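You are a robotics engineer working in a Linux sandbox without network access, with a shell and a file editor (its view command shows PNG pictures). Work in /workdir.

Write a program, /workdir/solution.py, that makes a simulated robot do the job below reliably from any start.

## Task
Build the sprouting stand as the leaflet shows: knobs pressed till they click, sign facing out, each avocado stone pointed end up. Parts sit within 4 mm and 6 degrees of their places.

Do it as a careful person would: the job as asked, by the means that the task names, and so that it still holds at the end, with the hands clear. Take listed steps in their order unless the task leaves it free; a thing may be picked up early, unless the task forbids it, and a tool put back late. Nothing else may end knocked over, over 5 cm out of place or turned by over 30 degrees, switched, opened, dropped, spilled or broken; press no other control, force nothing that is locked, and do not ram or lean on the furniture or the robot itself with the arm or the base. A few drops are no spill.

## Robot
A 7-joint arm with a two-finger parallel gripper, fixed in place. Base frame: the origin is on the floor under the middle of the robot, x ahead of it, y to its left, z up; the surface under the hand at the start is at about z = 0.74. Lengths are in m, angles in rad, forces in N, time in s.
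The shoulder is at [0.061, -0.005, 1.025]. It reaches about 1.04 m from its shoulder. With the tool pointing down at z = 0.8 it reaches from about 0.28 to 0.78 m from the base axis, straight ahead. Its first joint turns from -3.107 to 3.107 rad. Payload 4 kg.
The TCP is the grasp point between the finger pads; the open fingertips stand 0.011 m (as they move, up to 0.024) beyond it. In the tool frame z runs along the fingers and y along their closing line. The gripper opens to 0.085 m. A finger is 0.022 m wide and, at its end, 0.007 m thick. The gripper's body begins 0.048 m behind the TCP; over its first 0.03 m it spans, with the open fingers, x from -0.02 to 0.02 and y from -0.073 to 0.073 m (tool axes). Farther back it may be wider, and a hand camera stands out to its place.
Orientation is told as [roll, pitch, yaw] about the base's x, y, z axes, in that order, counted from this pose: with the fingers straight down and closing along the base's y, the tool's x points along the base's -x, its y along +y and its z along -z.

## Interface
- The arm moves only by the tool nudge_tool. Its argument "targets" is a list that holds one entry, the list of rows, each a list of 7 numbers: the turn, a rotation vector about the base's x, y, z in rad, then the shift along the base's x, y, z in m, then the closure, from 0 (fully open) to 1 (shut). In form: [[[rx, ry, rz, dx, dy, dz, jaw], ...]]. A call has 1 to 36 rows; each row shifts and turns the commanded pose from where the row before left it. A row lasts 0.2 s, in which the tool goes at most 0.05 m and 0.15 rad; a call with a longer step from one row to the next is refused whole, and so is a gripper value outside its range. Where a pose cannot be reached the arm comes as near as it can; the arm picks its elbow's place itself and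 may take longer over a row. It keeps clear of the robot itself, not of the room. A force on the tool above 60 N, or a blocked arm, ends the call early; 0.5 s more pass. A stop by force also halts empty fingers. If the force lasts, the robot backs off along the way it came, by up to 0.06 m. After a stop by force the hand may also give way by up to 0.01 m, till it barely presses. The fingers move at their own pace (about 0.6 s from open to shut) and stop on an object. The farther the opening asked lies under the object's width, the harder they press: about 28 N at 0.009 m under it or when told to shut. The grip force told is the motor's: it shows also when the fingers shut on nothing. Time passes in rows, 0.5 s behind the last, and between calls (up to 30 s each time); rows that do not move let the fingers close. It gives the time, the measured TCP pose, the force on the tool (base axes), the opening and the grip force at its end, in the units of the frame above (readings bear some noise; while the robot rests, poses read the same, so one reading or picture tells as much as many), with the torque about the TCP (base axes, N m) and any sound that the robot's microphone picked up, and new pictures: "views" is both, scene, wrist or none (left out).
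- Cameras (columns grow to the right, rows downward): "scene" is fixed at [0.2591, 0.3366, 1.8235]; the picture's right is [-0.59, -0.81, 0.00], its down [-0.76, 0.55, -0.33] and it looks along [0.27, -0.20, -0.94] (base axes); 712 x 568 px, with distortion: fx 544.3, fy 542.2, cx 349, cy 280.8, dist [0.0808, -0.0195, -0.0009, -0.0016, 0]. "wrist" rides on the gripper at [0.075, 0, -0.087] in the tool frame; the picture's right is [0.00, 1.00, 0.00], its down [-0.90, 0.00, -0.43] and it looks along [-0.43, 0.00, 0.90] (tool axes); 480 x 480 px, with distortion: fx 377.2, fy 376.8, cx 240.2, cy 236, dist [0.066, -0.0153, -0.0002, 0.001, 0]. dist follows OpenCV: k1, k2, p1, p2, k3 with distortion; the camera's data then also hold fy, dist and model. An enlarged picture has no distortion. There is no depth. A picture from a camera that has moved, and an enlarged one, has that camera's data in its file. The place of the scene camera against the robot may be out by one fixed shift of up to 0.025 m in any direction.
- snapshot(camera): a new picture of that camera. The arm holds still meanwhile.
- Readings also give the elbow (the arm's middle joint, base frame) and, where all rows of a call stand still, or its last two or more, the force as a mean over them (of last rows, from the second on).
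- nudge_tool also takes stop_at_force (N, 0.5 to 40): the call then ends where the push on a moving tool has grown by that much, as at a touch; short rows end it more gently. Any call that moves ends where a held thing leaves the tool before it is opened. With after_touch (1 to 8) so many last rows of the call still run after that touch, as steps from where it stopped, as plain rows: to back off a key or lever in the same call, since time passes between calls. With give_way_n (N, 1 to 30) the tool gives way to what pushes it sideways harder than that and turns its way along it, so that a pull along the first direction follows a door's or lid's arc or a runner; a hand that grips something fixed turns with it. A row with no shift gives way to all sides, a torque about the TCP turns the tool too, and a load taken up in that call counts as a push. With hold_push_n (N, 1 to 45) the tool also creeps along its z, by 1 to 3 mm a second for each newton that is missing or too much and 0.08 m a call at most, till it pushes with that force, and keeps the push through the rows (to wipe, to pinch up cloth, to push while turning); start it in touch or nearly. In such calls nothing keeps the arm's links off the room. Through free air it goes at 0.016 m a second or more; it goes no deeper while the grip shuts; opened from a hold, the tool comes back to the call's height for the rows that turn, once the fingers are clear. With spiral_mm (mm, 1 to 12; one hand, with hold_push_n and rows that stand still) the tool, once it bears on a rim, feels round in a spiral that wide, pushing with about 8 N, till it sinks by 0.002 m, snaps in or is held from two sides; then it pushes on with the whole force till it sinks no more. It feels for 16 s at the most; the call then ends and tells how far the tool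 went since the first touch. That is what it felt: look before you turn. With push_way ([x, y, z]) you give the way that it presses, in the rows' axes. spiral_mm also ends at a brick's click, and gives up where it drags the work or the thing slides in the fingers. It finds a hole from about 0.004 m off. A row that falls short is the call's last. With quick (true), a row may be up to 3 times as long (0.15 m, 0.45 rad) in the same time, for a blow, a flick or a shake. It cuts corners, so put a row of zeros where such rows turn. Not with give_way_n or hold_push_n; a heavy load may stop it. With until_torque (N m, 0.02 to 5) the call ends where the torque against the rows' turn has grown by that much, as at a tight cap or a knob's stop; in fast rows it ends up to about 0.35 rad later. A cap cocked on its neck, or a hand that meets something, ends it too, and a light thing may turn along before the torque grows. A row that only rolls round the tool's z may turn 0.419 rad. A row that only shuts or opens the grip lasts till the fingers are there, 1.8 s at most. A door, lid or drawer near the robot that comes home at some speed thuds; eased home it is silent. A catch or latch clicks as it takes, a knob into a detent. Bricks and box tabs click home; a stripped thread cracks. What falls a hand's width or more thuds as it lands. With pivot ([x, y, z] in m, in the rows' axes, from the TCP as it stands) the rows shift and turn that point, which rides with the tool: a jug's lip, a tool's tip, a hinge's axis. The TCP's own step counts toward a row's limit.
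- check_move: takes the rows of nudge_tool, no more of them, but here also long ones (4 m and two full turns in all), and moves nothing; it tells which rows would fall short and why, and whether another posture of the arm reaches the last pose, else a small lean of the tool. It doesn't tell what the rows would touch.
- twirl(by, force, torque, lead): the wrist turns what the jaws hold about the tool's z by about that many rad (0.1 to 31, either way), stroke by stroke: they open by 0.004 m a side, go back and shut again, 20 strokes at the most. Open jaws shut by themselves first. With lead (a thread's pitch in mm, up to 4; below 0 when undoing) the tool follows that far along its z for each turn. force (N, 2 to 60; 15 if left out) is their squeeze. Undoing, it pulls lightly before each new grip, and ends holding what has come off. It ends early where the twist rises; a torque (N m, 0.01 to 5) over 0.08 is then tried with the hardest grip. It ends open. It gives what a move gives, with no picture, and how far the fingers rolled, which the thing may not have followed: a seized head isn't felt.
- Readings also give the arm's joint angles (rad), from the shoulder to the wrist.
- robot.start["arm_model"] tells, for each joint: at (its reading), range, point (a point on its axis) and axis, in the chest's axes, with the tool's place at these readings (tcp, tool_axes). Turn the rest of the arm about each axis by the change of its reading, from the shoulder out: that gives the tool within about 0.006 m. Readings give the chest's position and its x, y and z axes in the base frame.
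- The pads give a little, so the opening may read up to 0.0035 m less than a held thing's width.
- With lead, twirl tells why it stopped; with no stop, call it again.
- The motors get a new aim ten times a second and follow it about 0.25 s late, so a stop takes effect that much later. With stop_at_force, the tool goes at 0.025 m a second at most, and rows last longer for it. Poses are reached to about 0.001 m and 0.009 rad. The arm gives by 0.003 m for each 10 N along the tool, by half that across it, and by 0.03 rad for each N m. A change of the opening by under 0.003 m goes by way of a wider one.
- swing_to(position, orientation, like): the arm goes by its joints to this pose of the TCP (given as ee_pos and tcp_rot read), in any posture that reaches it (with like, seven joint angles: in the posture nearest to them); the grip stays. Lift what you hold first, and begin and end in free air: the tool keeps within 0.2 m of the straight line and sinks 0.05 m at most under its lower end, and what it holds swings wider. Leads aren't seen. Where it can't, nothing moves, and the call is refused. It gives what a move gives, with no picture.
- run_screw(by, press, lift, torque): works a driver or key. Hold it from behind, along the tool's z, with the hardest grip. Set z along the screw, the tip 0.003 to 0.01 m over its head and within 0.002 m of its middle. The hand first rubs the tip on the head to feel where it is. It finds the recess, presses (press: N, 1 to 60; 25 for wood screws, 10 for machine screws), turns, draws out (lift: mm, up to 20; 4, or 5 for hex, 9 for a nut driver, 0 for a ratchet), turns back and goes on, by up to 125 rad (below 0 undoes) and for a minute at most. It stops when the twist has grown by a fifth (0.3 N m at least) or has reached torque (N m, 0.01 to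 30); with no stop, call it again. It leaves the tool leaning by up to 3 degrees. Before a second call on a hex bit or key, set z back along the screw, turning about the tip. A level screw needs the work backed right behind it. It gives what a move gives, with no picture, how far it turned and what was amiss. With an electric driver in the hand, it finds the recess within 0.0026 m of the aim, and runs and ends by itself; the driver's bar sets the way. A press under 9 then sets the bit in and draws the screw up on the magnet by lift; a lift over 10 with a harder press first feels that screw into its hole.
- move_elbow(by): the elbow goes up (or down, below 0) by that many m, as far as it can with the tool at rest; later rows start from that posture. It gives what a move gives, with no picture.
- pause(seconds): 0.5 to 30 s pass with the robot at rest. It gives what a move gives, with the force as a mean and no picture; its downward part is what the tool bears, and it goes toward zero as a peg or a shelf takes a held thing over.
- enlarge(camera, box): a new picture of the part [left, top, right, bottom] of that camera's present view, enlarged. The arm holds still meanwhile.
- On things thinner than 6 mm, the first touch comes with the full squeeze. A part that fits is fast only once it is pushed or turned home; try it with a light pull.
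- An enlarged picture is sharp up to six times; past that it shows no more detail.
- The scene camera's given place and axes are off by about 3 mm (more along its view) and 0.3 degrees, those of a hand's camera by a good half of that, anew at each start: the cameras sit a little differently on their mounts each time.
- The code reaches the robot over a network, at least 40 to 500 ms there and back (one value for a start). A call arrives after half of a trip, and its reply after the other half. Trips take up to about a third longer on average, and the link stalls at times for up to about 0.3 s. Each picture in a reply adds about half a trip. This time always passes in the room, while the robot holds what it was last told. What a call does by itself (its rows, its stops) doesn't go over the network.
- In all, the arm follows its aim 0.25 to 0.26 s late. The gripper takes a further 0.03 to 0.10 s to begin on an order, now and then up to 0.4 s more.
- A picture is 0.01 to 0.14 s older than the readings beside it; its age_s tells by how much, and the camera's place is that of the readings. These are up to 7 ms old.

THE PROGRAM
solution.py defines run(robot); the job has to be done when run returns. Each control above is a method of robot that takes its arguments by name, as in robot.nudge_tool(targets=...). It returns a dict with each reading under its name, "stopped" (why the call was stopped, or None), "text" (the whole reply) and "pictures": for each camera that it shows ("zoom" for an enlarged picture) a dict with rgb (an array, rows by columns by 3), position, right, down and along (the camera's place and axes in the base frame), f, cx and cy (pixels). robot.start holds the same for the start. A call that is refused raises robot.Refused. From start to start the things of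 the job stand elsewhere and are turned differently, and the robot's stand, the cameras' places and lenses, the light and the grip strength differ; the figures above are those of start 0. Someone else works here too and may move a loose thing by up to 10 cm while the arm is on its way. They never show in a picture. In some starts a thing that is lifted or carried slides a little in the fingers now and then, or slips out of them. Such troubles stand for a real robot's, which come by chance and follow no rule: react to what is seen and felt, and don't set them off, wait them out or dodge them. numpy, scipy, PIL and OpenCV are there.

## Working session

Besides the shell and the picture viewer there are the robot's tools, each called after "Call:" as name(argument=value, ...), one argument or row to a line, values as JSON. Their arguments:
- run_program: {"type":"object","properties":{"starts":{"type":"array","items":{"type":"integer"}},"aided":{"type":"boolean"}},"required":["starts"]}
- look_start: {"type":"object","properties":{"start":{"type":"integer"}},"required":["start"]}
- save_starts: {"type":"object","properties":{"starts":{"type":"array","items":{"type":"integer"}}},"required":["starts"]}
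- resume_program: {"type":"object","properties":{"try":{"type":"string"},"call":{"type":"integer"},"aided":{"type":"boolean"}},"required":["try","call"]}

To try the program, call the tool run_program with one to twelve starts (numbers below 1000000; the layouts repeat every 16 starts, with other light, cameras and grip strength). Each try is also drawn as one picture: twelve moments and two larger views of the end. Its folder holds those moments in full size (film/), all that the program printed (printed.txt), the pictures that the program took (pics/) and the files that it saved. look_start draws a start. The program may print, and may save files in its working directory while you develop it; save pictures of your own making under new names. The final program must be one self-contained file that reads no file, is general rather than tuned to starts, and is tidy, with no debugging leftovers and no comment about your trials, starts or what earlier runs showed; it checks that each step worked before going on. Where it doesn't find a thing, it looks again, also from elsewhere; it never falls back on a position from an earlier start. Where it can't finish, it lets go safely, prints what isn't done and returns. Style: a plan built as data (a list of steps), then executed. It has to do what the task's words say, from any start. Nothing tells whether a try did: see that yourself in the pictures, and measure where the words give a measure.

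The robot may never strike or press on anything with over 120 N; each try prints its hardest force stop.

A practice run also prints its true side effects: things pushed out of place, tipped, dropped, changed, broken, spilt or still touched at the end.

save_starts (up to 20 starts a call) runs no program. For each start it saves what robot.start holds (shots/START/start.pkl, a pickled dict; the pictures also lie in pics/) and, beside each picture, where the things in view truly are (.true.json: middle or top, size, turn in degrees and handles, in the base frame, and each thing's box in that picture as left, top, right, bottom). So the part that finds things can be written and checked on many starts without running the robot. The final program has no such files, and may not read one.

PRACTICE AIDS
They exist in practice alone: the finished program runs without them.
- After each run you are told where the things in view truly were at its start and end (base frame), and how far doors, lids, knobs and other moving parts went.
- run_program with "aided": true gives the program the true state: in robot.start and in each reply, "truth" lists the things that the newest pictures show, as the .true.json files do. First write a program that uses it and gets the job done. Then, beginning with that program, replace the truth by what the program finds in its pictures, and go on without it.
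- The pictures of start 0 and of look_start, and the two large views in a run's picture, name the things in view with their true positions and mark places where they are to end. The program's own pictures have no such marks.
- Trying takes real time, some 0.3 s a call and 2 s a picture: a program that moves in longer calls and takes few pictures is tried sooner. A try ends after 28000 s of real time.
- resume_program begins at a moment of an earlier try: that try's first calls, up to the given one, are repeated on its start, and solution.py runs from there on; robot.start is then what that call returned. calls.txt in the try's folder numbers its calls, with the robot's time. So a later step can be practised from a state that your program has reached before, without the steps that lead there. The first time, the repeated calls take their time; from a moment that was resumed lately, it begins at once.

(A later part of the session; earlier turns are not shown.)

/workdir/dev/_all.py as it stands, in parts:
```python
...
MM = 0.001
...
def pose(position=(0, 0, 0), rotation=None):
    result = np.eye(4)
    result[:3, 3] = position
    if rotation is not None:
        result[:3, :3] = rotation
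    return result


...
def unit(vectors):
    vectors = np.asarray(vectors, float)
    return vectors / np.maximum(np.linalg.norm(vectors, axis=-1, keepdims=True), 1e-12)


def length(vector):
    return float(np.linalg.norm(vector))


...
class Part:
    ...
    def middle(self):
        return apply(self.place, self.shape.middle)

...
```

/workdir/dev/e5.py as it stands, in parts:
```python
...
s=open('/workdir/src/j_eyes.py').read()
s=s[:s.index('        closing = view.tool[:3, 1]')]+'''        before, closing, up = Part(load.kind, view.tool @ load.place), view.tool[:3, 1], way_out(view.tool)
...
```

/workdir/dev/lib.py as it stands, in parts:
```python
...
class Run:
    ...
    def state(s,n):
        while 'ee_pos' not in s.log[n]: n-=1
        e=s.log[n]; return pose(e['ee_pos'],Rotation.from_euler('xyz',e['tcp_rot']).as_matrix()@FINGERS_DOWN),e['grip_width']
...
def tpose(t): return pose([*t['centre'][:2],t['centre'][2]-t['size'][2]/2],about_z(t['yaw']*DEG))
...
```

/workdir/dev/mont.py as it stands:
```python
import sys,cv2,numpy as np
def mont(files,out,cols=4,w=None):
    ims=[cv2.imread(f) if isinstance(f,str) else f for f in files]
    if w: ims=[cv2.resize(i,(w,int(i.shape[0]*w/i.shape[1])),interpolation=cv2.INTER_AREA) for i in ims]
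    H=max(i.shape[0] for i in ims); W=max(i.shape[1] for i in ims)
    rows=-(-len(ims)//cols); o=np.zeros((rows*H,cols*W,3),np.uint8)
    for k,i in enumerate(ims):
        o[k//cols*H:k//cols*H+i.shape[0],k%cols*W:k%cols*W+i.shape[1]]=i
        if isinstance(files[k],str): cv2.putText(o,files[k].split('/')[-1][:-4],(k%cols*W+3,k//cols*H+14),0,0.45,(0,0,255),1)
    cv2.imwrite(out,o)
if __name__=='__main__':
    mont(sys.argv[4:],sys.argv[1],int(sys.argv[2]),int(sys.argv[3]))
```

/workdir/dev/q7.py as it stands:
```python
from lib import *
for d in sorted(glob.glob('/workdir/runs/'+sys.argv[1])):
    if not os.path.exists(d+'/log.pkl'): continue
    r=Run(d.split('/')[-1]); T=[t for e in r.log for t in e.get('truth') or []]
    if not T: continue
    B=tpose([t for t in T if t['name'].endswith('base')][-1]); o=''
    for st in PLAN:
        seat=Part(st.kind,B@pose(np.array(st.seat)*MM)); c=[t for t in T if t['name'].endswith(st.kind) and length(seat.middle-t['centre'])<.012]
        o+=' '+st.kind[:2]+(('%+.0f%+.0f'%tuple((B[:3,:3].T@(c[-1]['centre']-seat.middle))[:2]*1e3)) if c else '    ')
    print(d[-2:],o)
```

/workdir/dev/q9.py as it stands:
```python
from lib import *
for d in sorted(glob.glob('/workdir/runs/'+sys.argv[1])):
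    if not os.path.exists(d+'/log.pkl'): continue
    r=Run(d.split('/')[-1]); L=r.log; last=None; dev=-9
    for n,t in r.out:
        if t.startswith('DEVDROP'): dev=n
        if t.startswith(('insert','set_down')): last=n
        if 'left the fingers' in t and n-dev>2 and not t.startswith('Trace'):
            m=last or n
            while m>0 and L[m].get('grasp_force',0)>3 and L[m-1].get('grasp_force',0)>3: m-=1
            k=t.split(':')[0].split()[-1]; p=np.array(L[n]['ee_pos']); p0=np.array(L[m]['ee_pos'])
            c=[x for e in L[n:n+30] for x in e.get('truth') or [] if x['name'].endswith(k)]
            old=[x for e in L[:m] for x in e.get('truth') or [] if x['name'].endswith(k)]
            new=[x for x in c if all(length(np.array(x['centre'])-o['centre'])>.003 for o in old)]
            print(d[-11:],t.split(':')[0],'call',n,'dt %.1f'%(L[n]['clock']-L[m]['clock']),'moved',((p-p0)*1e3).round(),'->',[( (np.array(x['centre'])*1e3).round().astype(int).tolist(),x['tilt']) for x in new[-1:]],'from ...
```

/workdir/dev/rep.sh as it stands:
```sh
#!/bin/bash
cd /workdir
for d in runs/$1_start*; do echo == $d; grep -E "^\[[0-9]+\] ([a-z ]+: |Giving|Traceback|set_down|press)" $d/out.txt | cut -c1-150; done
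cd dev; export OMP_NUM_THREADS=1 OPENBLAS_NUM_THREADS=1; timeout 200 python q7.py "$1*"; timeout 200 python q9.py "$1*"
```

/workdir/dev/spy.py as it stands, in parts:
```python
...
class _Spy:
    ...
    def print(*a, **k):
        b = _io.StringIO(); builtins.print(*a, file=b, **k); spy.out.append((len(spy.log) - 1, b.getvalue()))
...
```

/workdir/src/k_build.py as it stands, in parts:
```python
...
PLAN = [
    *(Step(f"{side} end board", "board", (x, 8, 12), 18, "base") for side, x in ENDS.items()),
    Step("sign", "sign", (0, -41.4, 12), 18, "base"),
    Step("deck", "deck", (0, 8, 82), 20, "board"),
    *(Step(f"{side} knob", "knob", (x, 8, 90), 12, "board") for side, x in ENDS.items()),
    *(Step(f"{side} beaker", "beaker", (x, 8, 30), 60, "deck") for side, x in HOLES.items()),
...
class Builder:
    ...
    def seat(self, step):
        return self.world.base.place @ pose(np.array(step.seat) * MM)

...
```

Call:
run_program(
  starts=[103,104,105,106,107,108,109,110,111,112,113,114],
  aided=true,
)

```text
start 103: the program ran to its end; ended at 719 s after 417 calls; force stops 0; side effects: none; picture: runs/028_start103/film.png
truly, at the start (base frame, m): slotted oak base middle [0.522, 0.295, 0.755], turned -91.0 degrees; end board middle [0.461, 0.606, 0.79], turned -2.0 degrees; end board middle [0.511, 0.605, 0.79], turned -2.0 degrees; chalk sign middle [0.409, 0.608, 0.774], turned -92.0 degrees; holed deck middle [0.709, 0.355, 0.757], turned -92.0 degrees; clear beaker middle [0.366, 0.349, 0.786], turned 163.0 degrees; sprouting collar middle [0.591, -0.033, 0.75], turned -89.0 degrees; avocado stone middle [0.418, 0.479, 0.767], turned -88.0 degrees; clear beaker middle [0.706, 0.05, 0.786], turned -98.0 degrees; sprouting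 collar middle [0.58, 0.076, 0.75], turned -40.0 degrees; avocado stone middle [0.484, 0.482, 0.767], turned -88.0 degrees; clear beaker middle [0.843, -0.02, 0.786], turned 35.0 degrees; sprouting collar middle [0.462, 0.069, 0.75], turned 4.0 degrees; avocado stone middle [0.656, 0.623, 0.763], turned -50.0 degrees; wooden knob middle [0.42, 0.149, 0.75], turned -6.0 degrees; wooden knob middle [0.376, 0.087, 0.75], turned -93.0 degrees
truly, at the end (base frame, m): slotted oak base middle [0.522, 0.295, 0.755], turned -91.0 degrees; end board middle [0.532, 0.414, 0.797], turned 89.0 degrees; end board middle [0.528, 0.175, 0.797], turned 89.0 degrees; chalk sign middle [0.481, 0.295, 0.781], turned -91.0 degrees; holed deck middle [0.53, 0.295, 0.826], turned 89.0 degrees; clear beaker middle [0.531, 0.368, 0.816], turned -63.0 degrees; sprouting collar middle [0.531, 0.296, 0.864], turned 0.0 degrees; avocado stone middle [0.531, 0.296, 0.881], turned 1.0 degrees; clear beaker middle [0.532, 0.295, 0.816], turned 81.0 degrees; sprouting collar middle [0.531, 0.369, 0.864], turned 154.0 degrees; avocado stone middle [0.531, 0.368, 0.881], turned -14.0 degrees; clear beaker middle [0.53, 0.222, 0.816], turned 109.0 degrees; sprouting collar middle [0.529, 0.222, 0.864], turned 122.0 degrees; avocado stone middle [0.529, 0.222, 0.881], turned -7.0 degrees; wooden knob middle [0.532, 0.414, 0.841], turned 157.0 degrees; wooden knob middle [0.528, 0.175, 0.841], turned 160.0 degrees
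The stand is built. 223 MB

start 104: the program ran to its end; ended at 969 s after 492 calls; force stops 0; side effects: none; picture: runs/028_start104/film.png
truly, at the start (base frame, m): slotted oak base middle [0.56, 0.287, 0.755], turned -91.0 degrees; end board middle [0.472, 0.62, 0.79], turned 13.0 degrees; end board middle [0.521, 0.631, 0.79], turned 13.0 degrees; chalk sign middle [0.421, 0.608, 0.774], turned -77.0 degrees; holed deck middle [0.714, 0.239, 0.752], turned -98.0 degrees; clear beaker middle [0.533, 0.053, 0.786], turned -179.0 degrees; sprouting collar middle [0.461, 0.0, 0.75], turned 108.0 degrees; avocado stone middle [0.484, 0.486, 0.767], turned -94.0 degrees; clear beaker middle [0.632, 0.024, 0.786], turned 115.0 degrees; sprouting collar middle [0.658, -0.062, 0.75], turned 28.0 degrees; avocado stone middle [0.55, 0.481, 0.767], turned -94.0 degrees; clear beaker middle [0.459, 0.109, 0.786], turned 0.0 degrees; sprouting collar middle [0.76, -0.079, 0.75], turned 32.0 degrees; avocado stone middle [0.632, 0.59, 0.763], turned -49.0 degrees; wooden knob middle [0.447, 0.281, 0.75], turned -70.0 degrees; wooden knob middle [0.47, 0.164, 0.75], turned -163.0 degrees
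truly, at the end (base frame, m): slotted oak base middle [0.56, 0.287, 0.755], turned -91.0 degrees; end board middle [0.57, 0.407, 0.797], turned 89.0 degrees; end board middle [0.566, 0.167, 0.797], turned 89.0 degrees; chalk sign middle [0.518, 0.287, 0.781], turned -91.0 degrees; holed deck middle [0.568, 0.287, 0.826], turned 89.0 degrees; clear beaker middle [0.567, 0.215, 0.816], turned 60.0 degrees; sprouting collar middle [0.568, 0.215, 0.864], turned -111.0 degrees; avocado stone middle [0.57, 0.288, 0.881], turned -35.0 degrees; clear beaker middle [0.57, 0.358, 0.816], turned -9.0 degrees; sprouting collar middle [0.57, 0.288, 0.864], turned 20.0 degrees; avocado stone middle [0.568, 0.215, 0.881], turned -69.0 degrees; clear beaker middle [0.569, 0.287, 0.816], turned 75.0 degrees; sprouting collar middle [0.569, 0.359, 0.864], turned 151.0 degrees; avocado stone middle [0.569, 0.359, 0.881], turned -4.0 degrees; wooden knob middle [0.57, 0.407, 0.841], turned -26.0 degrees; wooden knob middle [0.566, 0.167, 0.841], turned 137.0 degrees
The stand is built. 220 MB

start 105: the program ran to its end; ended at 805 s after 415 calls; force stops 0; side effects: none; picture: runs/028_start105/film.png
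truly, at the start (base frame, m): slotted oak base middle [0.435, 0.128, 0.755], turned -8.0 degrees; end board middle [0.601, 0.487, 0.79], turned 5.0 degrees; end board middle [0.65, 0.491, 0.79], turned 5.0 degrees; chalk sign middle [0.549, 0.482, 0.774], turned -85.0 degrees; holed deck middle [0.706, 0.175, 0.757], turned -84.0 degrees; clear beaker middle [0.318, -0.081, 0.786], turned 179.0 degrees; sprouting collar middle [0.682, -0.08, 0.75], turned 12.0 degrees; avocado stone middle [0.332, 0.362, 0.763], turned 60.0 degrees; clear beaker middle [0.673, -0.166, 0.786], turned 57.0 degrees; sprouting collar middle [0.477, -0.029, 0.75], turned -115.0 degrees; avocado stone middle [0.541, 0.311, 0.767], turned -121.0 degrees; clear beaker middle [0.377, -0.009, 0.786], turned -168.0 degrees; sprouting collar middle [0.875, -0.115, 0.75], turned 115.0 degrees; avocado stone middle [0.725, 0.45, 0.763], turned -82.0 degrees; wooden knob middle [0.607, -0.073, 0.75], turned -37.0 degrees; wooden knob middle [0.375, -0.065, 0.75], turned 0.0 degrees
truly, at the end (base frame, m): slotted oak base middle [0.435, 0.128, 0.755], turned -8.0 degrees; end board middle [0.317, 0.154, 0.797], turned 171.0 degrees; end board middle [0.555, 0.119, 0.797], turned -8.0 degrees; chalk sign middle [0.429, 0.088, 0.781], turned -8.0 degrees; holed deck middle [0.437, 0.137, 0.826], turned -8.0 degrees; clear beaker middle [0.508, 0.128, 0.816], turned -40.0 degrees; sprouting collar middle [0.437, 0.138, 0.864], turned 155.0 degrees; avocado stone middle [0.437, 0.138, 0.881], turned 143.0 degrees; clear beaker middle [0.437, 0.138, 0.816], turned 79.0 degrees; sprouting collar middle [0.366, 0.15, 0.864], turned 28.0 degrees; avocado stone middle [0.366, 0.149, 0.881], turned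 -54.0 degrees; clear beaker middle [0.365, 0.149, 0.816], turned -116.0 degrees; sprouting collar middle [0.509, 0.128, 0.864], turned 45.0 degrees; avocado stone middle [0.509, 0.128, 0.881], turned -45.0 degrees; wooden knob middle [0.317, 0.154, 0.841], turned -2.0 degrees; wooden knob middle [0.555, 0.119, 0.841], turned 37.0 degrees
The stand is built. 222 MB

start 106: the program ran to its end; ended at 728 s after 408 calls; force stops 0; side effects: none; picture: runs/028_start106/film.png
truly, at the start (base frame, m): slotted oak base middle [0.541, 0.239, 0.755], turned -90.0 degrees; end board middle [0.469, 0.579, 0.79], turned -3.0 degrees; end board middle [0.519, 0.576, 0.79], turned -3.0 degrees; chalk sign middle [0.417, 0.582, 0.774], turned -93.0 degrees; holed deck middle [0.674, 0.236, 0.758], turned 90.0 degrees; clear beaker middle [0.723, 0.037, 0.786], turned 55.0 degrees; sprouting collar middle [0.835, -0.052, 0.75], turned 112.0 degrees; avocado stone middle [0.388, 0.42, 0.763], turned 159.0 degrees; clear beaker middle [0.591, -0.096, 0.786], turned -32.0 degrees; sprouting collar middle [0.404, 0.171, 0.75], turned -71.0 degrees; avocado stone middle [0.57, 0.43, 0.767], turned -90.0 degrees; clear beaker middle [0.569, 0.0, 0.786], turned -31.0 degrees; sprouting collar middle [0.701, -0.075, 0.75], turned 72.0 degrees; avocado stone middle [0.723, 0.491, 0.763], turned 160.0 degrees; wooden knob middle [0.445, 0.311, 0.75], turned 87.0 degrees; wooden knob middle [0.398, -0.013, 0.75], turned -127.0 degrees
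truly, at the end (base frame, m): slotted oak base middle [0.541, 0.239, 0.755], turned -90.0 degrees; end board middle [0.548, 0.36, 0.797], turned 90.0 degrees; end board middle [0.55, 0.119, 0.797], turned 90.0 degrees; chalk sign middle [0.501, 0.239, 0.781], turned -90.0 degrees; holed deck middle [0.549, 0.239, 0.826], turned -89.0 degrees; clear beaker middle [0.55, 0.167, 0.816], turned -140.0 degrees; sprouting collar middle [0.551, 0.167, 0.864], turned -22.0 degrees; avocado stone middle [0.548, 0.239, 0.881], turned -22.0 degrees; clear beaker middle [0.548, 0.239, 0.816], turned 28.0 degrees; sprouting collar middle [0.547, 0.311, 0.864], turned -57.0 degrees; avocado stone middle [0.547, 0.311, 0.881], turned 31.0 degrees; clear beaker middle [0.547, 0.31, 0.816], turned 120.0 degrees; sprouting collar middle [0.547, 0.239, 0.864], turned -62.0 degrees; avocado stone middle [0.551, 0.167, 0.881], turned 82.0 degrees; wooden knob middle [0.548, 0.36, 0.841], turned 163.0 degrees; wooden knob middle [0.55, 0.119, 0.841], turned -111.0 degrees
The stand is built. 220 MB

start 107: the program ran to its end; ended at 885 s after 457 calls; force stops 0; side effects: none; picture: runs/028_start107/film.png
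truly, at the start (base frame, m): slotted oak base middle [0.429, 0.197, 0.755], turned -16.0 degrees; end board middle [0.47, 0.581, 0.79], turned 23.0 degrees; end board middle [0.516, 0.601, 0.79], turned 23.0 degrees; chalk sign middle [0.422, 0.56, 0.774], turned -67.0 degrees; holed deck middle [0.68, 0.241, 0.758], turned -85.0 degrees; clear beaker middle [0.874, -0.087, 0.786], turned 74.0 degrees; sprouting collar middle [0.481, -0.042, 0.75], turned -98.0 degrees; avocado stone middle [0.341, 0.389, 0.763], turned 57.0 degrees; clear beaker middle [0.635, 0.036, 0.786], turned -81.0 degrees; sprouting collar middle [0.606, -0.101, 0.75], turned -58.0 degrees; avocado stone middle [0.6, 0.421, 0.767], turned -92.0 degrees; clear beaker middle [0.57, 0.04, 0.786], turned 87.0 degrees; sprouting collar middle [0.716, -0.04, 0.75], turned -57.0 degrees; avocado stone middle [0.698, 0.548, 0.763], turned -47.0 degrees; wooden knob middle [0.404, 0.009, 0.75], turned -174.0 degrees; wooden knob middle [0.452, 0.043, 0.75], turned 156.0 degrees
truly, at the end (base frame, m): slotted oak base middle [0.429, 0.197, 0.755], turned -16.0 degrees; end board middle [0.315, 0.237, 0.797], turned -16.0 degrees; end board middle [0.546, 0.172, 0.797], turned -16.0 degrees; chalk sign middle [0.417, 0.157, 0.781], turned -16.0 degrees; holed deck middle [0.43, 0.204, 0.826], turned 164.0 degrees; clear beaker middle [0.499, 0.184, 0.816], turned 43.0 degrees; sprouting collar middle [0.36, 0.223, 0.864], turned -39.0 degrees; avocado stone middle [0.431, 0.205, 0.881], turned 41.0 degrees; clear beaker middle [0.36, 0.223, 0.816], turned -37.0 degrees; sprouting collar middle [0.5, 0.184, 0.864], turned 151.0 degrees; avocado stone middle [0.36, 0.223, 0.881], turned -153.0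 degrees; clear beaker middle [0.43, 0.205, 0.816], turned 71.0 degrees; sprouting collar middle [0.431, 0.205, 0.864], turned -12.0 degrees; avocado stone middle [0.5, 0.184, 0.881], turned -153.0 degrees; wooden knob middle [0.546, 0.172, 0.841], turned 126.0 degrees; wooden knob middle [0.315, 0.237, 0.841], turned 64.0 degrees
The stand is built. 218 MB

start 108: the program ran to its end; ended at 695 s after 382 calls; force stops 0; side effects: none; picture: runs/028_start108/film.png
truly, at the start (base frame, m): slotted oak base middle [0.417, 0.181, 0.755], turned 14.0 degrees; end board middle [0.467, 0.554, 0.79], turned -18.0 degrees; end board middle [0.515, 0.539, 0.79], turned -18.0 degrees; chalk sign middle [0.418, 0.57, 0.774], turned -108.0 degrees; holed deck middle [0.689, 0.303, 0.757], turned -104.0 degrees; clear beaker middle [0.54, -0.061, 0.786], turned 66.0 degrees; sprouting collar middle [0.717, -0.124, 0.75], turned -64.0 degrees; avocado stone middle [0.452, 0.423, 0.767], turned -88.0 degrees; clear beaker middle [0.524, 0.328, 0.786], turned 137.0 degrees; sprouting collar middle [0.671, -0.034, 0.75], turned -100.0 degrees; avocado stone middle [0.518, 0.425, 0.767], turned -88.0 degrees; clear beaker middle [0.522, 0.034, 0.786], turned 61.0 degrees; sprouting collar middle [0.867, -0.069, 0.75], turned 126.0 degrees; avocado stone middle [0.627, 0.576, 0.763], turned 70.0 degrees; wooden knob middle [0.399, -0.027, 0.75], turned -35.0 degrees; wooden knob middle [0.441, 0.04, 0.75], turned -95.0 degrees
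truly, at the end (base frame, m): slotted oak base middle [0.417, 0.181, 0.755], turned 14.0 degrees; end board middle [0.298, 0.16, 0.797], turned -166.0 degrees; end board middle [0.531, 0.217, 0.797], turned -166.0 degrees; chalk sign middle [0.427, 0.141, 0.781], turned 14.0 degrees; holed deck middle [0.415, 0.189, 0.826], turned -166.0 degrees; clear beaker middle [0.415, 0.189, 0.816], turned -160.0 degrees; sprouting collar middle [0.416, 0.188, 0.864], turned 10.0 degrees; avocado stone middle [0.344, 0.171, 0.881], turned -14.0 degrees; clear beaker middle [0.344, 0.171, 0.816], turned -133.0 degrees; sprouting collar middle [0.344, 0.171, 0.864], turned -12.0 degrees; avocado stone middle [0.415, 0.188, 0.881], turned -134.0 degrees; clear beaker middle [0.485, 0.206, 0.816], turned 180.0 degrees; sprouting collar middle [0.485, 0.206, 0.864], turned 79.0 degrees; avocado stone middle [0.485, 0.206, 0.881], turned 9.0 degrees; wooden knob middle [0.531, 0.217, 0.841], turned -20.0 degrees; wooden knob middle [0.298, 0.16, 0.841], turned -111.0 degrees
The stand is built. 218 MB

start 109: the program ran to its end; ended at 908 s after 451 calls; force stops 0; side effects: none; picture: runs/028_start109/film.png
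truly, at the start (base frame, m): slotted oak base middle [0.48, 0.119, 0.755], turned -33.0 degrees; end board middle [0.56, 0.486, 0.79], turned -22.0 degrees; end board middle [0.606, 0.467, 0.79], turned -22.0 degrees; chalk sign middle [0.512, 0.505, 0.774], turned -112.0 degrees; holed deck middle [0.7, 0.12, 0.758], turned -90.0 degrees; clear beaker middle [0.38, -0.147, 0.786], turned -75.0 degrees; sprouting collar middle [0.552, -0.061, 0.75], turned -84.0 degrees; avocado stone middle [0.434, 0.357, 0.767], turned -86.0 degrees; clear beaker middle [0.636, -0.076, 0.786], turned 68.0 degrees; sprouting collar middle [0.682, -0.206, 0.75], turned 126.0 degrees; avocado stone middle [0.499, 0.362, 0.767], turned -86.0 degrees; clear beaker middle [0.716, -0.107, 0.786], turned -90.0 degrees; sprouting collar middle [0.775, -0.195, 0.75], turned 36.0 degrees; avocado stone middle [0.665, 0.304, 0.763], turned 152.0 degrees; wooden knob middle [0.477, -0.155, 0.75], turned 108.0 degrees; wooden knob middle [0.603, -0.146, 0.75], turned 35.0 degrees
truly, at the end (base frame, m): slotted oak base middle [0.48, 0.119, 0.755], turned -33.0 degrees; end board middle [0.383, 0.19, 0.797], turned 147.0 degrees; end board middle [0.585, 0.06, 0.797], turned -33.0 degrees; chalk sign middle [0.457, 0.084, 0.781], turned -33.0 degrees; holed deck middle [0.484, 0.125, 0.826], turned 147.0 degrees; clear beaker middle [0.424, 0.163, 0.816], turned -18.0 degrees; sprouting collar middle [0.425, 0.163, 0.864], turned -42.0 degrees; avocado stone middle [0.425, 0.163, 0.881], turned -164.0 degrees; clear beaker middle [0.484, 0.126, 0.816], turned -99.0 degrees; sprouting collar middle [0.485, 0.125, 0.864], turned 33.0 degrees; avocado stone middle [0.545, 0.085, 0.881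], turned -164.0 degrees; clear beaker middle [0.545, 0.086, 0.816], turned -79.0 degrees; sprouting collar middle [0.545, 0.085, 0.864], turned 3.0 degrees; avocado stone middle [0.485, 0.125, 0.881], turned -166.0 degrees; wooden knob middle [0.585, 0.06, 0.841], turned -91.0 degrees; wooden knob middle [0.383, 0.19, 0.841], turned -132.0 degrees
The stand is built. 216 MB

start 110: the program ran to its end; ended at 852 s after 430 calls; force stops 0; side effects: none; picture: runs/028_start110/film.png
truly, at the start (base frame, m): slotted oak base middle [0.55, 0.225, 0.755], turned -90.0 degrees; end board middle [0.554, 0.568, 0.79], turned -3.0 degrees; end board middle [0.604, 0.565, 0.79], turned -3.0 degrees; chalk sign middle [0.502, 0.571, 0.774], turned -93.0 degrees; holed deck middle [0.682, 0.226, 0.758], turned -92.0 degrees; clear beaker middle [0.775, -0.091, 0.786], turned -104.0 degrees; sprouting collar middle [0.397, 0.219, 0.75], turned -79.0 degrees; avocado stone middle [0.423, 0.408, 0.763], turned -17.0 degrees; clear beaker middle [0.409, 0.07, 0.786], turned 137.0 degrees; sprouting collar middle [0.729, 0.025, 0.75], turned -57.0 degrees; avocado stone middle [0.57, 0.426, 0.767], turned -101.0 degrees; clear beaker middle [0.394, -0.03, 0.786], turned -113.0 degrees; sprouting collar middle [0.584, -0.036, 0.75], turned 15.0 degrees; avocado stone middle [0.682, 0.517, 0.763], turned 133.0 degrees; wooden knob middle [0.405, 0.336, 0.75], turned -126.0 degrees; wooden knob middle [0.691, -0.135, 0.75], turned -93.0 degrees
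truly, at the end (base frame, m): slotted oak base middle [0.55, 0.225, 0.755], turned -90.0 degrees; end board middle [0.558, 0.345, 0.797], turned 90.0 degrees; end board middle [0.558, 0.105, 0.797], turned 90.0 degrees; chalk sign middle [0.509, 0.225, 0.781], turned -90.0 degrees; holed deck middle [0.558, 0.225, 0.826], turned 90.0 degrees; clear beaker middle [0.558, 0.154, 0.816], turned -149.0 degrees; sprouting collar middle [0.558, 0.154, 0.864], turned -4.0 degrees; avocado stone middle [0.558, 0.226, 0.881], turned 133.0 degrees; clear beaker middle [0.559, 0.226, 0.816], turned 16.0 degrees; sprouting collar middle [0.558, 0.226, 0.864], turned 107.0 degrees; avocado stone middle [0.559, 0.297, 0.881], turned 34.0 degrees; clear beaker middle [0.558, 0.296, 0.816], turned 142.0 degrees; sprouting collar middle [0.559, 0.297, 0.864], turned -135.0 degrees; avocado stone middle [0.558, 0.154, 0.881], turned 148.0 degrees; wooden knob middle [0.558, 0.105, 0.841], turned -112.0 degrees; wooden knob middle [0.558, 0.345, 0.841], turned 132.0 degrees
The stand is built. 223 MB

start 111: the program ran to its end; ended at 950 s after 546 calls; force stops 0; side effects: none; picture: runs/028_start111/film.png
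truly, at the start (base frame, m): slotted oak base middle [0.571, 0.227, 0.755], turned -89.0 degrees; end board middle [0.53, 0.542, 0.79], turned 5.0 degrees; end board middle [0.58, 0.546, 0.79], turned 5.0 degrees; chalk sign middle [0.478, 0.538, 0.774], turned -85.0 degrees; holed deck middle [0.685, 0.225, 0.758], turned -90.0 degrees; sprouting collar middle [0.519, -0.032, 0.75], turned 109.0 degrees; avocado stone middle [0.41, 0.375, 0.763], turned 153.0 degrees; clear beaker middle [0.656, 0.018, 0.786], turned 145.0 degrees; sprouting collar middle [0.408, 0.209, 0.75], turned -174.0 degrees; avocado stone middle [0.637, 0.422, 0.767], turned -82.0 degrees; clear beaker middle [0.669, -0.061, 0.786], turned 179.0 degrees; sprouting collar middle [0.738, -0.074, 0.75], turned -79.0 degrees; avocado stone middle [0.778, 0.561, 0.763], turned -179.0 degrees; wooden knob middle [0.459, 0.082, 0.75], turned -152.0 degrees; wooden knob middle [0.482, 0.166, 0.75], turned 72.0 degrees; freezer stick middle [0.512, -0.191, 0.796], turned -90.0 degrees
truly, at the end (base frame, m): slotted oak base middle [0.571, 0.227, 0.755], turned -89.0 degrees; end board middle [0.577, 0.348, 0.797], turned 91.0 degrees; end board middle [0.581, 0.107, 0.797], turned 91.0 degrees; chalk sign middle [0.53, 0.225, 0.781], turned -89.0 degrees; holed deck middle [0.578, 0.228, 0.826], turned 91.0 degrees; clear beaker middle [0.579, 0.157, 0.816], turned 135.0 degrees; sprouting collar middle [0.578, 0.3, 0.864], turned -85.0 degrees; avocado stone middle [0.578, 0.3, 0.881], turned -167.0 degrees; clear beaker middle [0.577, 0.228, 0.816], turned -109.0 degrees; sprouting collar middle [0.579, 0.158, 0.864], turned -98.0 degrees; avocado stone middle [0.577, 0.229, 0.881],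 turned -156.0 degrees; clear beaker middle [0.578, 0.299, 0.816], turned -14.0 degrees; sprouting collar middle [0.577, 0.229, 0.864], turned 132.0 degrees; avocado stone middle [0.579, 0.158, 0.881], turned -132.0 degrees; wooden knob middle [0.581, 0.108, 0.841], turned -46.0 degrees; wooden knob middle [0.577, 0.348, 0.841], turned 69.0 degrees
The stand is built. 221 MB

start 112: the program ran to its end; ended at 683 s after 398 calls; force stops 0; side effects: none; picture: runs/028_start112/film.png
truly, at the start (base frame, m): slotted oak base middle [0.396, 0.079, 0.755], turned -1.0 degrees; end board middle [0.606, 0.478, 0.79], turned 0.0 degrees; end board middle [0.656, 0.478, 0.79], turned 0.0 degrees; chalk sign middle [0.554, 0.478, 0.774], turned -90.0 degrees; holed deck middle [0.611, 0.192, 0.751], turned -86.0 degrees; clear beaker middle [0.475, -0.039, 0.786], turned -83.0 degrees; sprouting collar middle [0.554, -0.099, 0.75], turned -90.0 degrees; avocado stone middle [0.5, 0.378, 0.767], turned -92.0 degrees; clear beaker middle [0.571, -0.029, 0.786], turned -94.0 degrees; sprouting collar middle [0.651, -0.145, 0.75], turned -63.0 degrees; avocado stone middle [0.566, 0.376, 0.767], turned -92.0 degrees; clear beaker middle [0.7, -0.039, 0.786], turned 88.0 degrees; sprouting collar middle [0.78, -0.144, 0.75], turned 32.0 degrees; avocado stone middle [0.715, 0.371, 0.763], turned -7.0 degrees; wooden knob middle [0.338, -0.044, 0.75], turned -61.0 degrees; wooden knob middle [0.478, 0.268, 0.75], turned -72.0 degrees
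truly, at the end (base frame, m): slotted oak base middle [0.396, 0.079, 0.755], turned -1.0 degrees; end board middle [0.276, 0.09, 0.797], turned 179.0 degrees; end board middle [0.516, 0.085, 0.797], turned 179.0 degrees; chalk sign middle [0.396, 0.038, 0.781], turned -2.0 degrees; holed deck middle [0.396, 0.088, 0.826], turned -1.0 degrees; clear beaker middle [0.467, 0.086, 0.816], turned 5.0 degrees; sprouting collar middle [0.325, 0.091, 0.864], turned -17.0 degrees; avocado stone middle [0.396, 0.088, 0.881], turned -154.0 degrees; clear beaker middle [0.396, 0.088, 0.816], turned -6.0 degrees; sprouting collar middle [0.396, 0.088, 0.864], turned -2.0 degrees; avocado stone middle [0.325, 0.091, 0.881], turned -93.0 degrees; clear beaker middle [0.324, 0.09, 0.816], turned -139.0 degrees; sprouting collar middle [0.468, 0.087, 0.864], turned 0.0 degrees; avocado stone middle [0.468, 0.087, 0.881], turned -54.0 degrees; wooden knob middle [0.516, 0.085, 0.841], turned 87.0 degrees; wooden knob middle [0.276, 0.09, 0.841], turned 32.0 degrees
The stand is built. 222 MB

start 113: the program ran to its end; ended at 685 s after 393 calls; force stops 0; side effects: none; picture: runs/028_start113/film.png
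truly, at the start (base frame, m): slotted oak base middle [0.467, 0.156, 0.755], turned -167.0 degrees; end board middle [0.608, 0.428, 0.79], turned -2.0 degrees; end board middle [0.658, 0.426, 0.79], turned -2.0 degrees; chalk sign middle [0.556, 0.429, 0.774], turned -92.0 degrees; holed deck middle [0.735, 0.128, 0.758], turned -89.0 degrees; clear beaker middle [0.384, -0.034, 0.786], turned 111.0 degrees; sprouting collar middle [0.592, -0.139, 0.75], turned -88.0 degrees; avocado stone middle [0.47, 0.306, 0.763], turned -53.0 degrees; clear beaker middle [0.599, -0.031, 0.786], turned -57.0 degrees; sprouting collar middle [0.741, -0.199, 0.75], turned -167.0 degrees; avocado stone middle [0.629, 0.321, 0.767], turned -86.0 degrees; clear beaker middle [0.702, -0.084, 0.786], turned 14.0 degrees; sprouting collar middle [0.884, -0.178, 0.75], turned -32.0 degrees; avocado stone middle [0.747, 0.392, 0.763], turned -84.0 degrees; wooden knob middle [0.508, -0.017, 0.75], turned 116.0 degrees; wooden knob middle [0.451, 0.013, 0.75], turned -98.0 degrees
truly, at the end (base frame, m): slotted oak base middle [0.467, 0.156, 0.755], turned -167.0 degrees; end board middle [0.585, 0.175, 0.797], turned 13.0 degrees; chalk sign middle [0.458, 0.195, 0.781], turned -167.0 degrees; holed deck middle [0.468, 0.147, 0.826], turned 13.0 degrees; clear beaker middle [0.397, 0.131, 0.816], turned -116.0 degrees; sprouting collar middle [0.469, 0.147, 0.864], turned 45.0 degrees; avocado stone middle [0.469, 0.147, 0.881], turned 6.0 degrees; clear beaker middle [0.468, 0.146, 0.816], turned 76.0 degrees; sprouting collar middle [0.538, 0.162, 0.864], turned -79.0 degrees; avocado stone middle [0.538, 0.162, 0.881], turned 47.0 degrees; clear beaker middle [0.538, 0.162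, 0.816], turned 147.0 degrees; sprouting collar middle [0.398, 0.13, 0.864], turned -64.0 degrees; avocado stone middle [0.398, 0.13, 0.881], turned -146.0 degrees; wooden knob middle [0.585, 0.175, 0.841], turned -172.0 degrees; wooden knob middle [0.352, 0.12, 0.841], turned 21.0 degrees; stone rack middle [0.629, 0.323, 0.746], turned -86.0 degrees
The stand is built. 221 MB

start 114: the program ran to its end; ended at 816 s after 437 calls; force stops 0; side effects: none; picture: runs/028_start114/film.png
truly, at the start (base frame, m): slotted oak base middle [0.553, 0.292, 0.755], turned -92.0 degrees; end board middle [0.459, 0.61, 0.79], turned -33.0 degrees; end board middle [0.501, 0.583, 0.79], turned -33.0 degrees; chalk sign middle [0.415, 0.639, 0.774], turned -123.0 degrees; holed deck middle [0.677, 0.287, 0.758], turned -95.0 degrees; clear beaker middle [0.329, 0.155, 0.786], turned 172.0 degrees; sprouting collar middle [0.404, 0.273, 0.75], turned -6.0 degrees; avocado stone middle [0.394, 0.46, 0.763], turned 6.0 degrees; clear beaker middle [0.708, 0.082, 0.786], turned -72.0 degrees; sprouting collar middle [0.604, 0.066, 0.75], turned -13.0 degrees; avocado stone middle [0.57, 0.48, 0.767], turned -90.0 degrees; clear beaker middle [0.437, 0.068, 0.786], turned 130.0 degrees; sprouting collar middle [0.598, -0.029, 0.75], turned 75.0 degrees; avocado stone middle [0.699, 0.597, 0.763], turned -2.0 degrees; wooden knob middle [0.42, 0.394, 0.75], turned -136.0 degrees; wooden knob middle [0.513, 0.07, 0.75], turned -174.0 degrees
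truly, at the end (base frame, m): slotted oak base middle [0.553, 0.292, 0.755], turned -92.0 degrees; end board middle [0.566, 0.411, 0.797], turned -92.0 degrees; end board middle [0.557, 0.171, 0.797], turned -92.0 degrees; chalk sign middle [0.513, 0.294, 0.781], turned -92.0 degrees; holed deck middle [0.561, 0.291, 0.826], turned -92.0 degrees; clear beaker middle [0.563, 0.364, 0.816], turned -71.0 degrees; sprouting collar middle [0.559, 0.221, 0.864], turned 157.0 degrees; avocado stone middle [0.562, 0.293, 0.881], turned 169.0 degrees; clear beaker middle [0.558, 0.22, 0.816], turned -179.0 degrees; sprouting collar middle [0.563, 0.365, 0.864], turned -165.0 degrees; avocado stone middle [0.563, 0.365, 0.881], turned 28.0 degrees; clear beaker middle [0.561, 0.292, 0.816], turned -112.0 degrees; sprouting collar middle [0.562, 0.293, 0.864], turned -152.0 degrees; avocado stone middle [0.559, 0.221, 0.881], turned 56.0 degrees; wooden knob middle [0.566, 0.411, 0.841], turned -63.0 degrees; wooden knob middle [0.557, 0.171, 0.841], turned -116.0 degrees
The stand is built. 221 MB
```

```bash
cd /workdir; dev/rep.sh 028
```

```text
== runs/028_start103
== runs/028_start104
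[383] left stone: the part left the fingers
== runs/028_start105
== runs/028_start106
== runs/028_start107
[63] left end board: the part left the fingers
== runs/028_start108
== runs/028_start109
[133] deck: the part left the fingers
== runs/028_start110
== runs/028_start111
[336] middle stone: the part left the fingers
[382] middle stone: the part left the fingers
== runs/028_start112
== runs/028_start113
== runs/028_start114
03  bo+1-0 bo-0+0 si+1+0 de-0-0 kn+1-0 kn-0+0 be-0+2 be-1-0 be+1+1 co-1+1 co-2-0 co+1+0 st-1+1 st-1-0 st+1+0
04  bo-0-0 bo-0+0 si+1-1 de-0-0 kn-0-0 kn-0+0 be-0+1 be+1+1 be-0+0 co-1+2 co-0-0 co-0+1 st-1+2 st-0-0 st-0+1
05  bo-0+1 bo+0-0 si-0+1 de+1+1 kn-0+1 kn+0-0 be+1+2 be-0+3 be+0+2 co+1+2 co+1+4 co+1+2 st+1+2 st+1+3 st+1+2
06  bo-1-1 bo+0+1 si+0+1 de+0+0 kn-1-1 kn+0+1 be-0-1 be+1-2 be-0+1 co-0-2 co-0-2 co-0+2 st-0-1 st-0-2 st-0+2
07  bo-1-1 bo-1+0 si-1-0 de-1-1 kn-1-1 kn-1+0 be-1-0 be-1-2 be-1-1 co-0+0 co-1-2 co-0-1 st-0+0 st-1-2 st-0-1
08  bo-1+0 bo-1-1 si+0+0 de-0+0 kn-1+0 kn-1-1 be-0+0 be-1-0 be+0-0 co+1-1 co-1-0 co+0-0 st-0-1 st-1-0 st+0-0
09  bo-0-1 bo+0-0 si-0-0 de+0-1 kn-0-1 kn+0-0 be-0+0 be+1-2 be+0-0 co+1-0 co+2-1 co+1-1 st+1-0 st+2-1 st+1-1
10  bo+0+0 bo+0-0 si+0+0 de+0+0 kn+0+0 kn+0-0 be-1+1 be+1-0 be-1+0 co-1+0 co+0+1 co-1+0 st-1+0 st+0+1 st-1+0
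11  bo-1+0 bo+0-0 si+1+0 de-1-1 kn-1+0 kn-1-0 be-1-2 be+0+0 be-2-1 co-2-2 co-1+0 co-3-1 st-2-2 st-1+0 st-3-1
12  bo-0+1 bo-0+0 si+1+0 de-0+1 kn-0+1 kn-0+0 be-0+1 be-0+2 be-1+0 co-0+1 co+1+3 co-0+1 st-0+1 st+1+3 st-0+1
13  bo+1+0 bo+0+1 si-0+1 de+1+1 kn+1+0 kn+0+1 be+1+2 be+1+2 be+2+1 co+0+1 co+1+2 co+1+2 st+0+1 st+1+2 st+1+2
14  bo+1+1 bo+1+0 si-1+1 de+1+0 kn+1+1 kn+1+0 be-0-0 be-0-1 be-0-0 co-1+1 co-1-1 co-1+0 st-1+1 st-1-1 st-1+0
28_start104 left stone call 383 dt 47.5 moved [66. -5. 25.] -> [([570, 288, 881], 1)] from [484. 485. 786.]
28_start107 left end board call 63 dt 6.2 moved [-106. -267.   58.] -> [([421, 427, 785], 0)] from [470. 582. 809.]
28_start109 deck call 133 dt 62.0 moved [ 188. -385.   -1.] -> [] from [512. 505. 793.]
28_start111 middle stone call 336 dt 34.5 moved [  1. 165.  42.] -> [([414, 377, 763], 0)] from [409. 210. 764.]
28_start111 middle stone call 382 dt 119.3 moved [  4. 168.  42.] -> [([414, 377, 762], 35)] from [409. 210. 764.]
```

```bash
cd /workdir/dev; export OMP_NUM_THREADS=1 OPENBLAS_NUM_THREADS=1; cat > q21.py <<'EOF'
from lib import *
import re
rows=[]
for d in sorted(sum((glob.glob('/workdir/runs/'+p) for p in sys.argv[1:]),[])):
    if not os.path.exists(d+'/log.pkl'): continue
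    r=Run(d.split('/')[-1]); T=[t for e in r.log for t in e.get('truth') or []]
    if not T: continue
    B=tpose([t for t in T if t['name'].endswith('base')][-1])
    B0=tpose([t for t in T if t['name'].endswith('base')][0])
    if length((B-B0)[:3,3])>.003: continue
    aim=None
    for n,t in r.out:
        m=re.match(r'\s+aim_at (.*?) \[(.*?)\] v\d+ -> \[(.*?)\]',t)
        if m: aim=(m.group(1),np.array(m.group(2).split(),float),np.array(m.group(3).split(),float),n)
        m=re.match(r'\s+inspect (\w+)\((.*?) y.*?\) (.*?) -> None \w+\((.*?) y',t)
        if m and aim and aim[0]==m.group(3):
            st=[s for s in PLAN if s.name==aim[0]][0]; seat=Part(st.kind,B@pose(np.array(st.seat)*MM))
            rel=np.array(m.group(2).split(','),float); ins=np.array(m.group(4).split(','),float)
            tr=[x for k in range(n,min(n+3,len(r.log))) for x in r.log[k].get('truth') or [] if x['name'].endswith(st.kind) and length(seat.middle-x['centre'])<.012]
            fin=[x for x in T if x['name'].endswith(st.kind) and length(seat.middle-x['centre'])<.012]
            if not tr: continue
            k=[k for k in range(aim[3],n) if 'stop_at_force' in r.log[k].get('kw',{})][-1]
            tool=r.state(k)[0]
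            rows.append(dict(run=d[-3:],kind=st.kind,name=st.name,nom=seat.middle[:2]*1e3,goal=aim[1][:2],aim=aim[2][:2],rel=rel[:2],ins=ins[:2],tr=np.array(tr[0]['centre'][:2])*1e3,fin=np.array(fin[-1]['centre'][:2])*1e3,tool=tool,f=r.log[k]['wrist_force'],B=B,k=k))
            aim=None
pickle.dump(rows,open('q21.pkl','wb'))
def rms(x): return np.sqrt((np.array(x)**2).sum(axis=1).mean())
for kind in ('board','sign','deck','knob','beaker','collar','stone'):
    R=[x for x in rows if x['kind']==kind]; print(kind,len(R))
    for a,b in (('goal','nom'),('aim','goal'),('aim','nom'),('rel','aim'),('tr','rel'),('ins','tr'),('tr','nom'),('fin','tr'),('fin','nom')):
        D=np.array([x[a]-x[b] for x in R]); 
        def ax(x):
            y=unit(x['tool'][:2,1]); return np.array([[y[1],-y[0]],y])
        Dt=np.array([ax(x)@dd for x,dd in zip(R,D)])
        print(f'   {a}-{b}: rms {rms(D):.2f} max {np.linalg.norm(D,axis=1).max():.1f} mean room {D.mean(0)} tool mean {Dt.mean(0)} sd {Dt.std(0)}')
EOF
timeout 500 python q21.py '026*' '027*' '028*'
```

```text
board 70
   goal-nom: rms 0.95 max 1.7 mean room [-0.12 -0.14] tool mean [0.23 0.08] sd [0.61 0.68]
   aim-goal: rms 0.00 max 0.0 mean room [0. 0.] tool mean [0. 0.] sd [0. 0.]
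   aim-nom: rms 0.95 max 1.7 mean room [-0.12 -0.14] tool mean [0.23 0.08] sd [0.61 0.68]
   rel-aim: rms 0.65 max 2.2 mean room [-0.06  0.04] tool mean [ 0.08 -0.02] sd [0.54 0.36]
   tr-rel: rms 0.79 max 2.2 mean room [0.13 0.02] tool mean [-0.34 -0.02] sd [0.54 0.47]
   ins-tr: rms 0.75 max 1.5 mean room [-0.17  0.03] tool mean [0.29 0.01] sd [0.52 0.45]
   tr-nom: rms 0.91 max 2.4 mean room [-0.05 -0.08] tool mean [-0.02  0.04] sd [0.43 0.81]
   fin-tr: rms 0.78 max 2.2 mean room [-0.09  0.01] tool mean [ 0.03 -0.  ] sd [0.56 0.54]
   fin-nom: rms 0.90 max 1.9 mean room [-0.14 -0.07] tool mean [0.01 0.03] sd [0.57 0.69]
sign 35
   goal-nom: rms 0.78 max 1.5 mean room [ 0.05 -0.22] tool mean [-0.13  0.07] sd [0.49 0.59]
   aim-goal: rms 0.00 max 0.0 mean room [0. 0.] tool mean [0. 0.] sd [0. 0.]
   aim-nom: rms 0.78 max 1.5 mean room [ 0.05 -0.22] tool mean [-0.13  0.07] sd [0.49 0.59]
   rel-aim: rms 0.68 max 1.2 mean room [-0.16  0.09] tool mean [0.17 0.  ] sd [0.48 0.45]
   tr-rel: rms 0.69 max 1.2 mean room [0.22 0.1 ] tool mean [-0.41  0.11] sd [0.45 0.29]
   ins-tr: rms 0.56 max 1.0 mean room [0.07 0.28] tool mean [-0.07 -0.17] sd [0.35 0.39]
   tr-nom: rms 1.02 max 2.0 mean room [ 0.11 -0.03] tool mean [-0.38  0.18] sd [0.64 0.67]
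   fin-tr: rms 0.17 max 1.0 mean room [ 0.   -0.03] tool mean [0.03 0.  ] sd [0.17 0.01]
   fin-nom: rms 0.99 max 2.0 mean room [ 0.11 -0.06] tool mean [-0.35  0.18] sd [0.62 0.67]
deck 35
   goal-nom: rms 0.95 max 1.9 mean room [-0.13  0.02] tool mean [0.37 0.06] sd [0.58 0.65]
   aim-goal: rms 0.79 max 1.5 mean room [-0.25  0.03] tool mean [0.33 0.02] sd [0.65 0.3 ]
   aim-nom: rms 1.22 max 1.9 mean room [-0.39  0.05] tool mean [0.7  0.08] sd [0.73 0.68]
   rel-aim: rms 0.94 max 2.2 mean room [ 0.3  -0.03] tool mean [-0.53 -0.05] sd [0.59 0.49]
   tr-rel: rms 0.73 max 1.3 mean room [-0.11 -0.24] tool mean [0.17 0.  ] sd [0.45 0.55]
   ins-tr: rms 0.69 max 1.2 mean room [0.2  0.31] tool mean [-0.38  0.  ] sd [0.41 0.41]
   tr-nom: rms 0.92 max 1.5 mean room [-0.2  -0.21] tool mean [0.34 0.04] sd [0.59 0.62]
   fin-tr: rms 0.85 max 2.2 mean room [-0.06  0.2 ] tool mean [-0.2  -0.16] sd [0.64 0.49]
   fin-nom: rms 1.00 max 2.1 mean room [-0.25 -0.01] tool mean [ 0.14 -0.12] sd [0.67 0.72]
knob 70
   goal-nom: rms 1.30 max 3.2 mean room [-0.15 -0.01] tool mean [0.01 0.18] sd [0.88 0.93]
   aim-goal: rms 1.15 max 3.7 mean room [-0.26 -0.02] tool mean [ 0.31 -0.18] sd [0.79 0.76]
   aim-nom: rms 1.53 max 4.0 mean room [-0.41 -0.02] tool mean [0.32 0.  ] sd [1.04 1.07]
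   rel-aim: rms 0.90 max 2.1 mean room [0.38 0.16] tool mean [-0.28  0.  ] sd [0.51 0.69]
   tr-rel: rms 0.86 max 2.3 mean room [-0.09 -0.11] tool mean [0.04 0.03] sd [0.63 0.58]
   ins-tr: rms 0.57 max 1.1 mean room [0.06 0.03] tool mean [-0.06  0.02] sd [0.38 0.41]
   tr-nom: rms 0.92 max 1.9 mean room [-0.13  0.03] tool mean [0.08 0.03] sd [0.67 0.63]
   fin-tr: rms 0.67 max 3.0 mean room [-0.01 -0.11] tool mean [ 0.01 -0.02] sd [0.43 0.5 ]
   fin-nom: rms 0.98 max 2.8 mean room [-0.14 -0.08] tool mean [0.09 0.01] sd [0.63 0.75]
beaker 105
   goal-nom: rms 1.12 max 2.6 mean room [-0.23 -0.01] tool mean [0.07 0.03] sd [0.86 0.7 ]
   aim-goal: rms 0.88 max 2.0 mean room [0.16 0.08] tool mean [-0.12  0.01] sd [0.56 0.67]
   aim-nom: rms 1.02 max 2.5 mean room [-0.07  0.07] tool mean [-0.06  0.03] sd [0.73 0.71]
   rel-aim: rms 0.98 max 2.0 mean room [-0.11  0.13] tool mean [ 0.04 -0.04] sd [0.72 0.66]
   tr-rel: rms 0.95 max 3.7 mean room [-0.33 -0.29] tool mean [ 0.61 -0.04] sd [0.59 0.41]
   ins-tr: rms 1.19 max 7.2 mean room [0.46 0.37] tool mean [-0.81  0.04] sd [0.79 0.37]
   tr-nom: rms 1.55 max 3.4 mean room [-0.51 -0.09] tool mean [ 0.6  -0.04] sd [1.04 0.98]
   fin-tr: rms 0.60 max 2.0 mean room [0.12 0.05] tool mean [-0.12 -0.02] sd [0.41 0.42]
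   fin-nom: rms 1.52 max 3.4 mean room [-0.39 -0.04] tool mean [ 0.47 -0.06] sd [1.   1.03]
collar 102
   goal-nom: rms 0.99 max 2.0 mean room [-0.35  0.05] tool mean [0.21 0.06] sd [0.64 0.72]
   aim-goal: rms 1.43 max 3.2 mean room [0.18 0.25] tool mean [-0.61  0.01] sd [1.09 0.7 ]
   aim-nom: rms 1.50 max 3.2 mean room [-0.17  0.3 ] tool mean [-0.4   0.07] sd [1.04 1.01]
   rel-aim: rms 0.88 max 2.2 mean room [0.21 0.08] tool mean [-0.06  0.  ] sd [0.59 0.65]
   tr-rel: rms 0.77 max 1.7 mean room [-0.21 -0.27] tool mean [ 0.35 -0.04] sd [0.49 0.49]
   ins-tr: rms 0.70 max 1.3 mean room [0.18 0.25] tool mean [-0.4  -0.01] sd [0.4 0.4]
   tr-nom: rms 1.59 max 3.3 mean room [-0.17  0.12] tool mean [-0.11  0.04] sd [1.09 1.16]
   fin-tr: rms 0.78 max 2.2 mean room [0.14 0.14] tool mean [-0.08 -0.02] sd [0.54 0.56]
   fin-nom: rms 1.66 max 4.2 mean room [-0.04  0.26] tool mean [-0.19  0.02] sd [1.18 1.14]
stone 104
   goal-nom: rms 1.10 max 2.7 mean room [-0.35 -0.15] tool mean [0.05 0.07] sd [0.75 0.8 ]
   aim-goal: rms 1.62 max 3.8 mean room [0.3  0.34] tool mean [-0.5  -0.07] sd [1.19 0.98]
   aim-nom: rms 1.64 max 4.1 mean room [-0.05  0.2 ] tool mean [-0.45 -0.  ] sd [1.12 1.11]
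   rel-aim: rms 0.73 max 2.1 mean room [0.09 0.11] tool mean [ 0.03 -0.12] sd [0.56 0.46]
   tr-rel: rms 0.80 max 2.3 mean room [-0.1  -0.08] tool mean [0.07 0.07] sd [0.6  0.52]
   ins-tr: rms 0.53 max 1.2 mean room [-0.04  0.04] tool mean [ 0.01 -0.07] sd [0.39 0.36]
   tr-nom: rms 1.65 max 3.3 mean room [-0.06  0.23] tool mean [-0.35 -0.06] sd [1.12 1.17]
   fin-tr: rms 0.17 max 1.4 mean room [0.01 0.02] tool mean [-0.01 -0.  ] sd [0.12 0.12]
   fin-nom: rms 1.64 max 3.3 mean room [-0.05  0.24] tool mean [-0.36 -0.06] sd [1.13 1.13]
```

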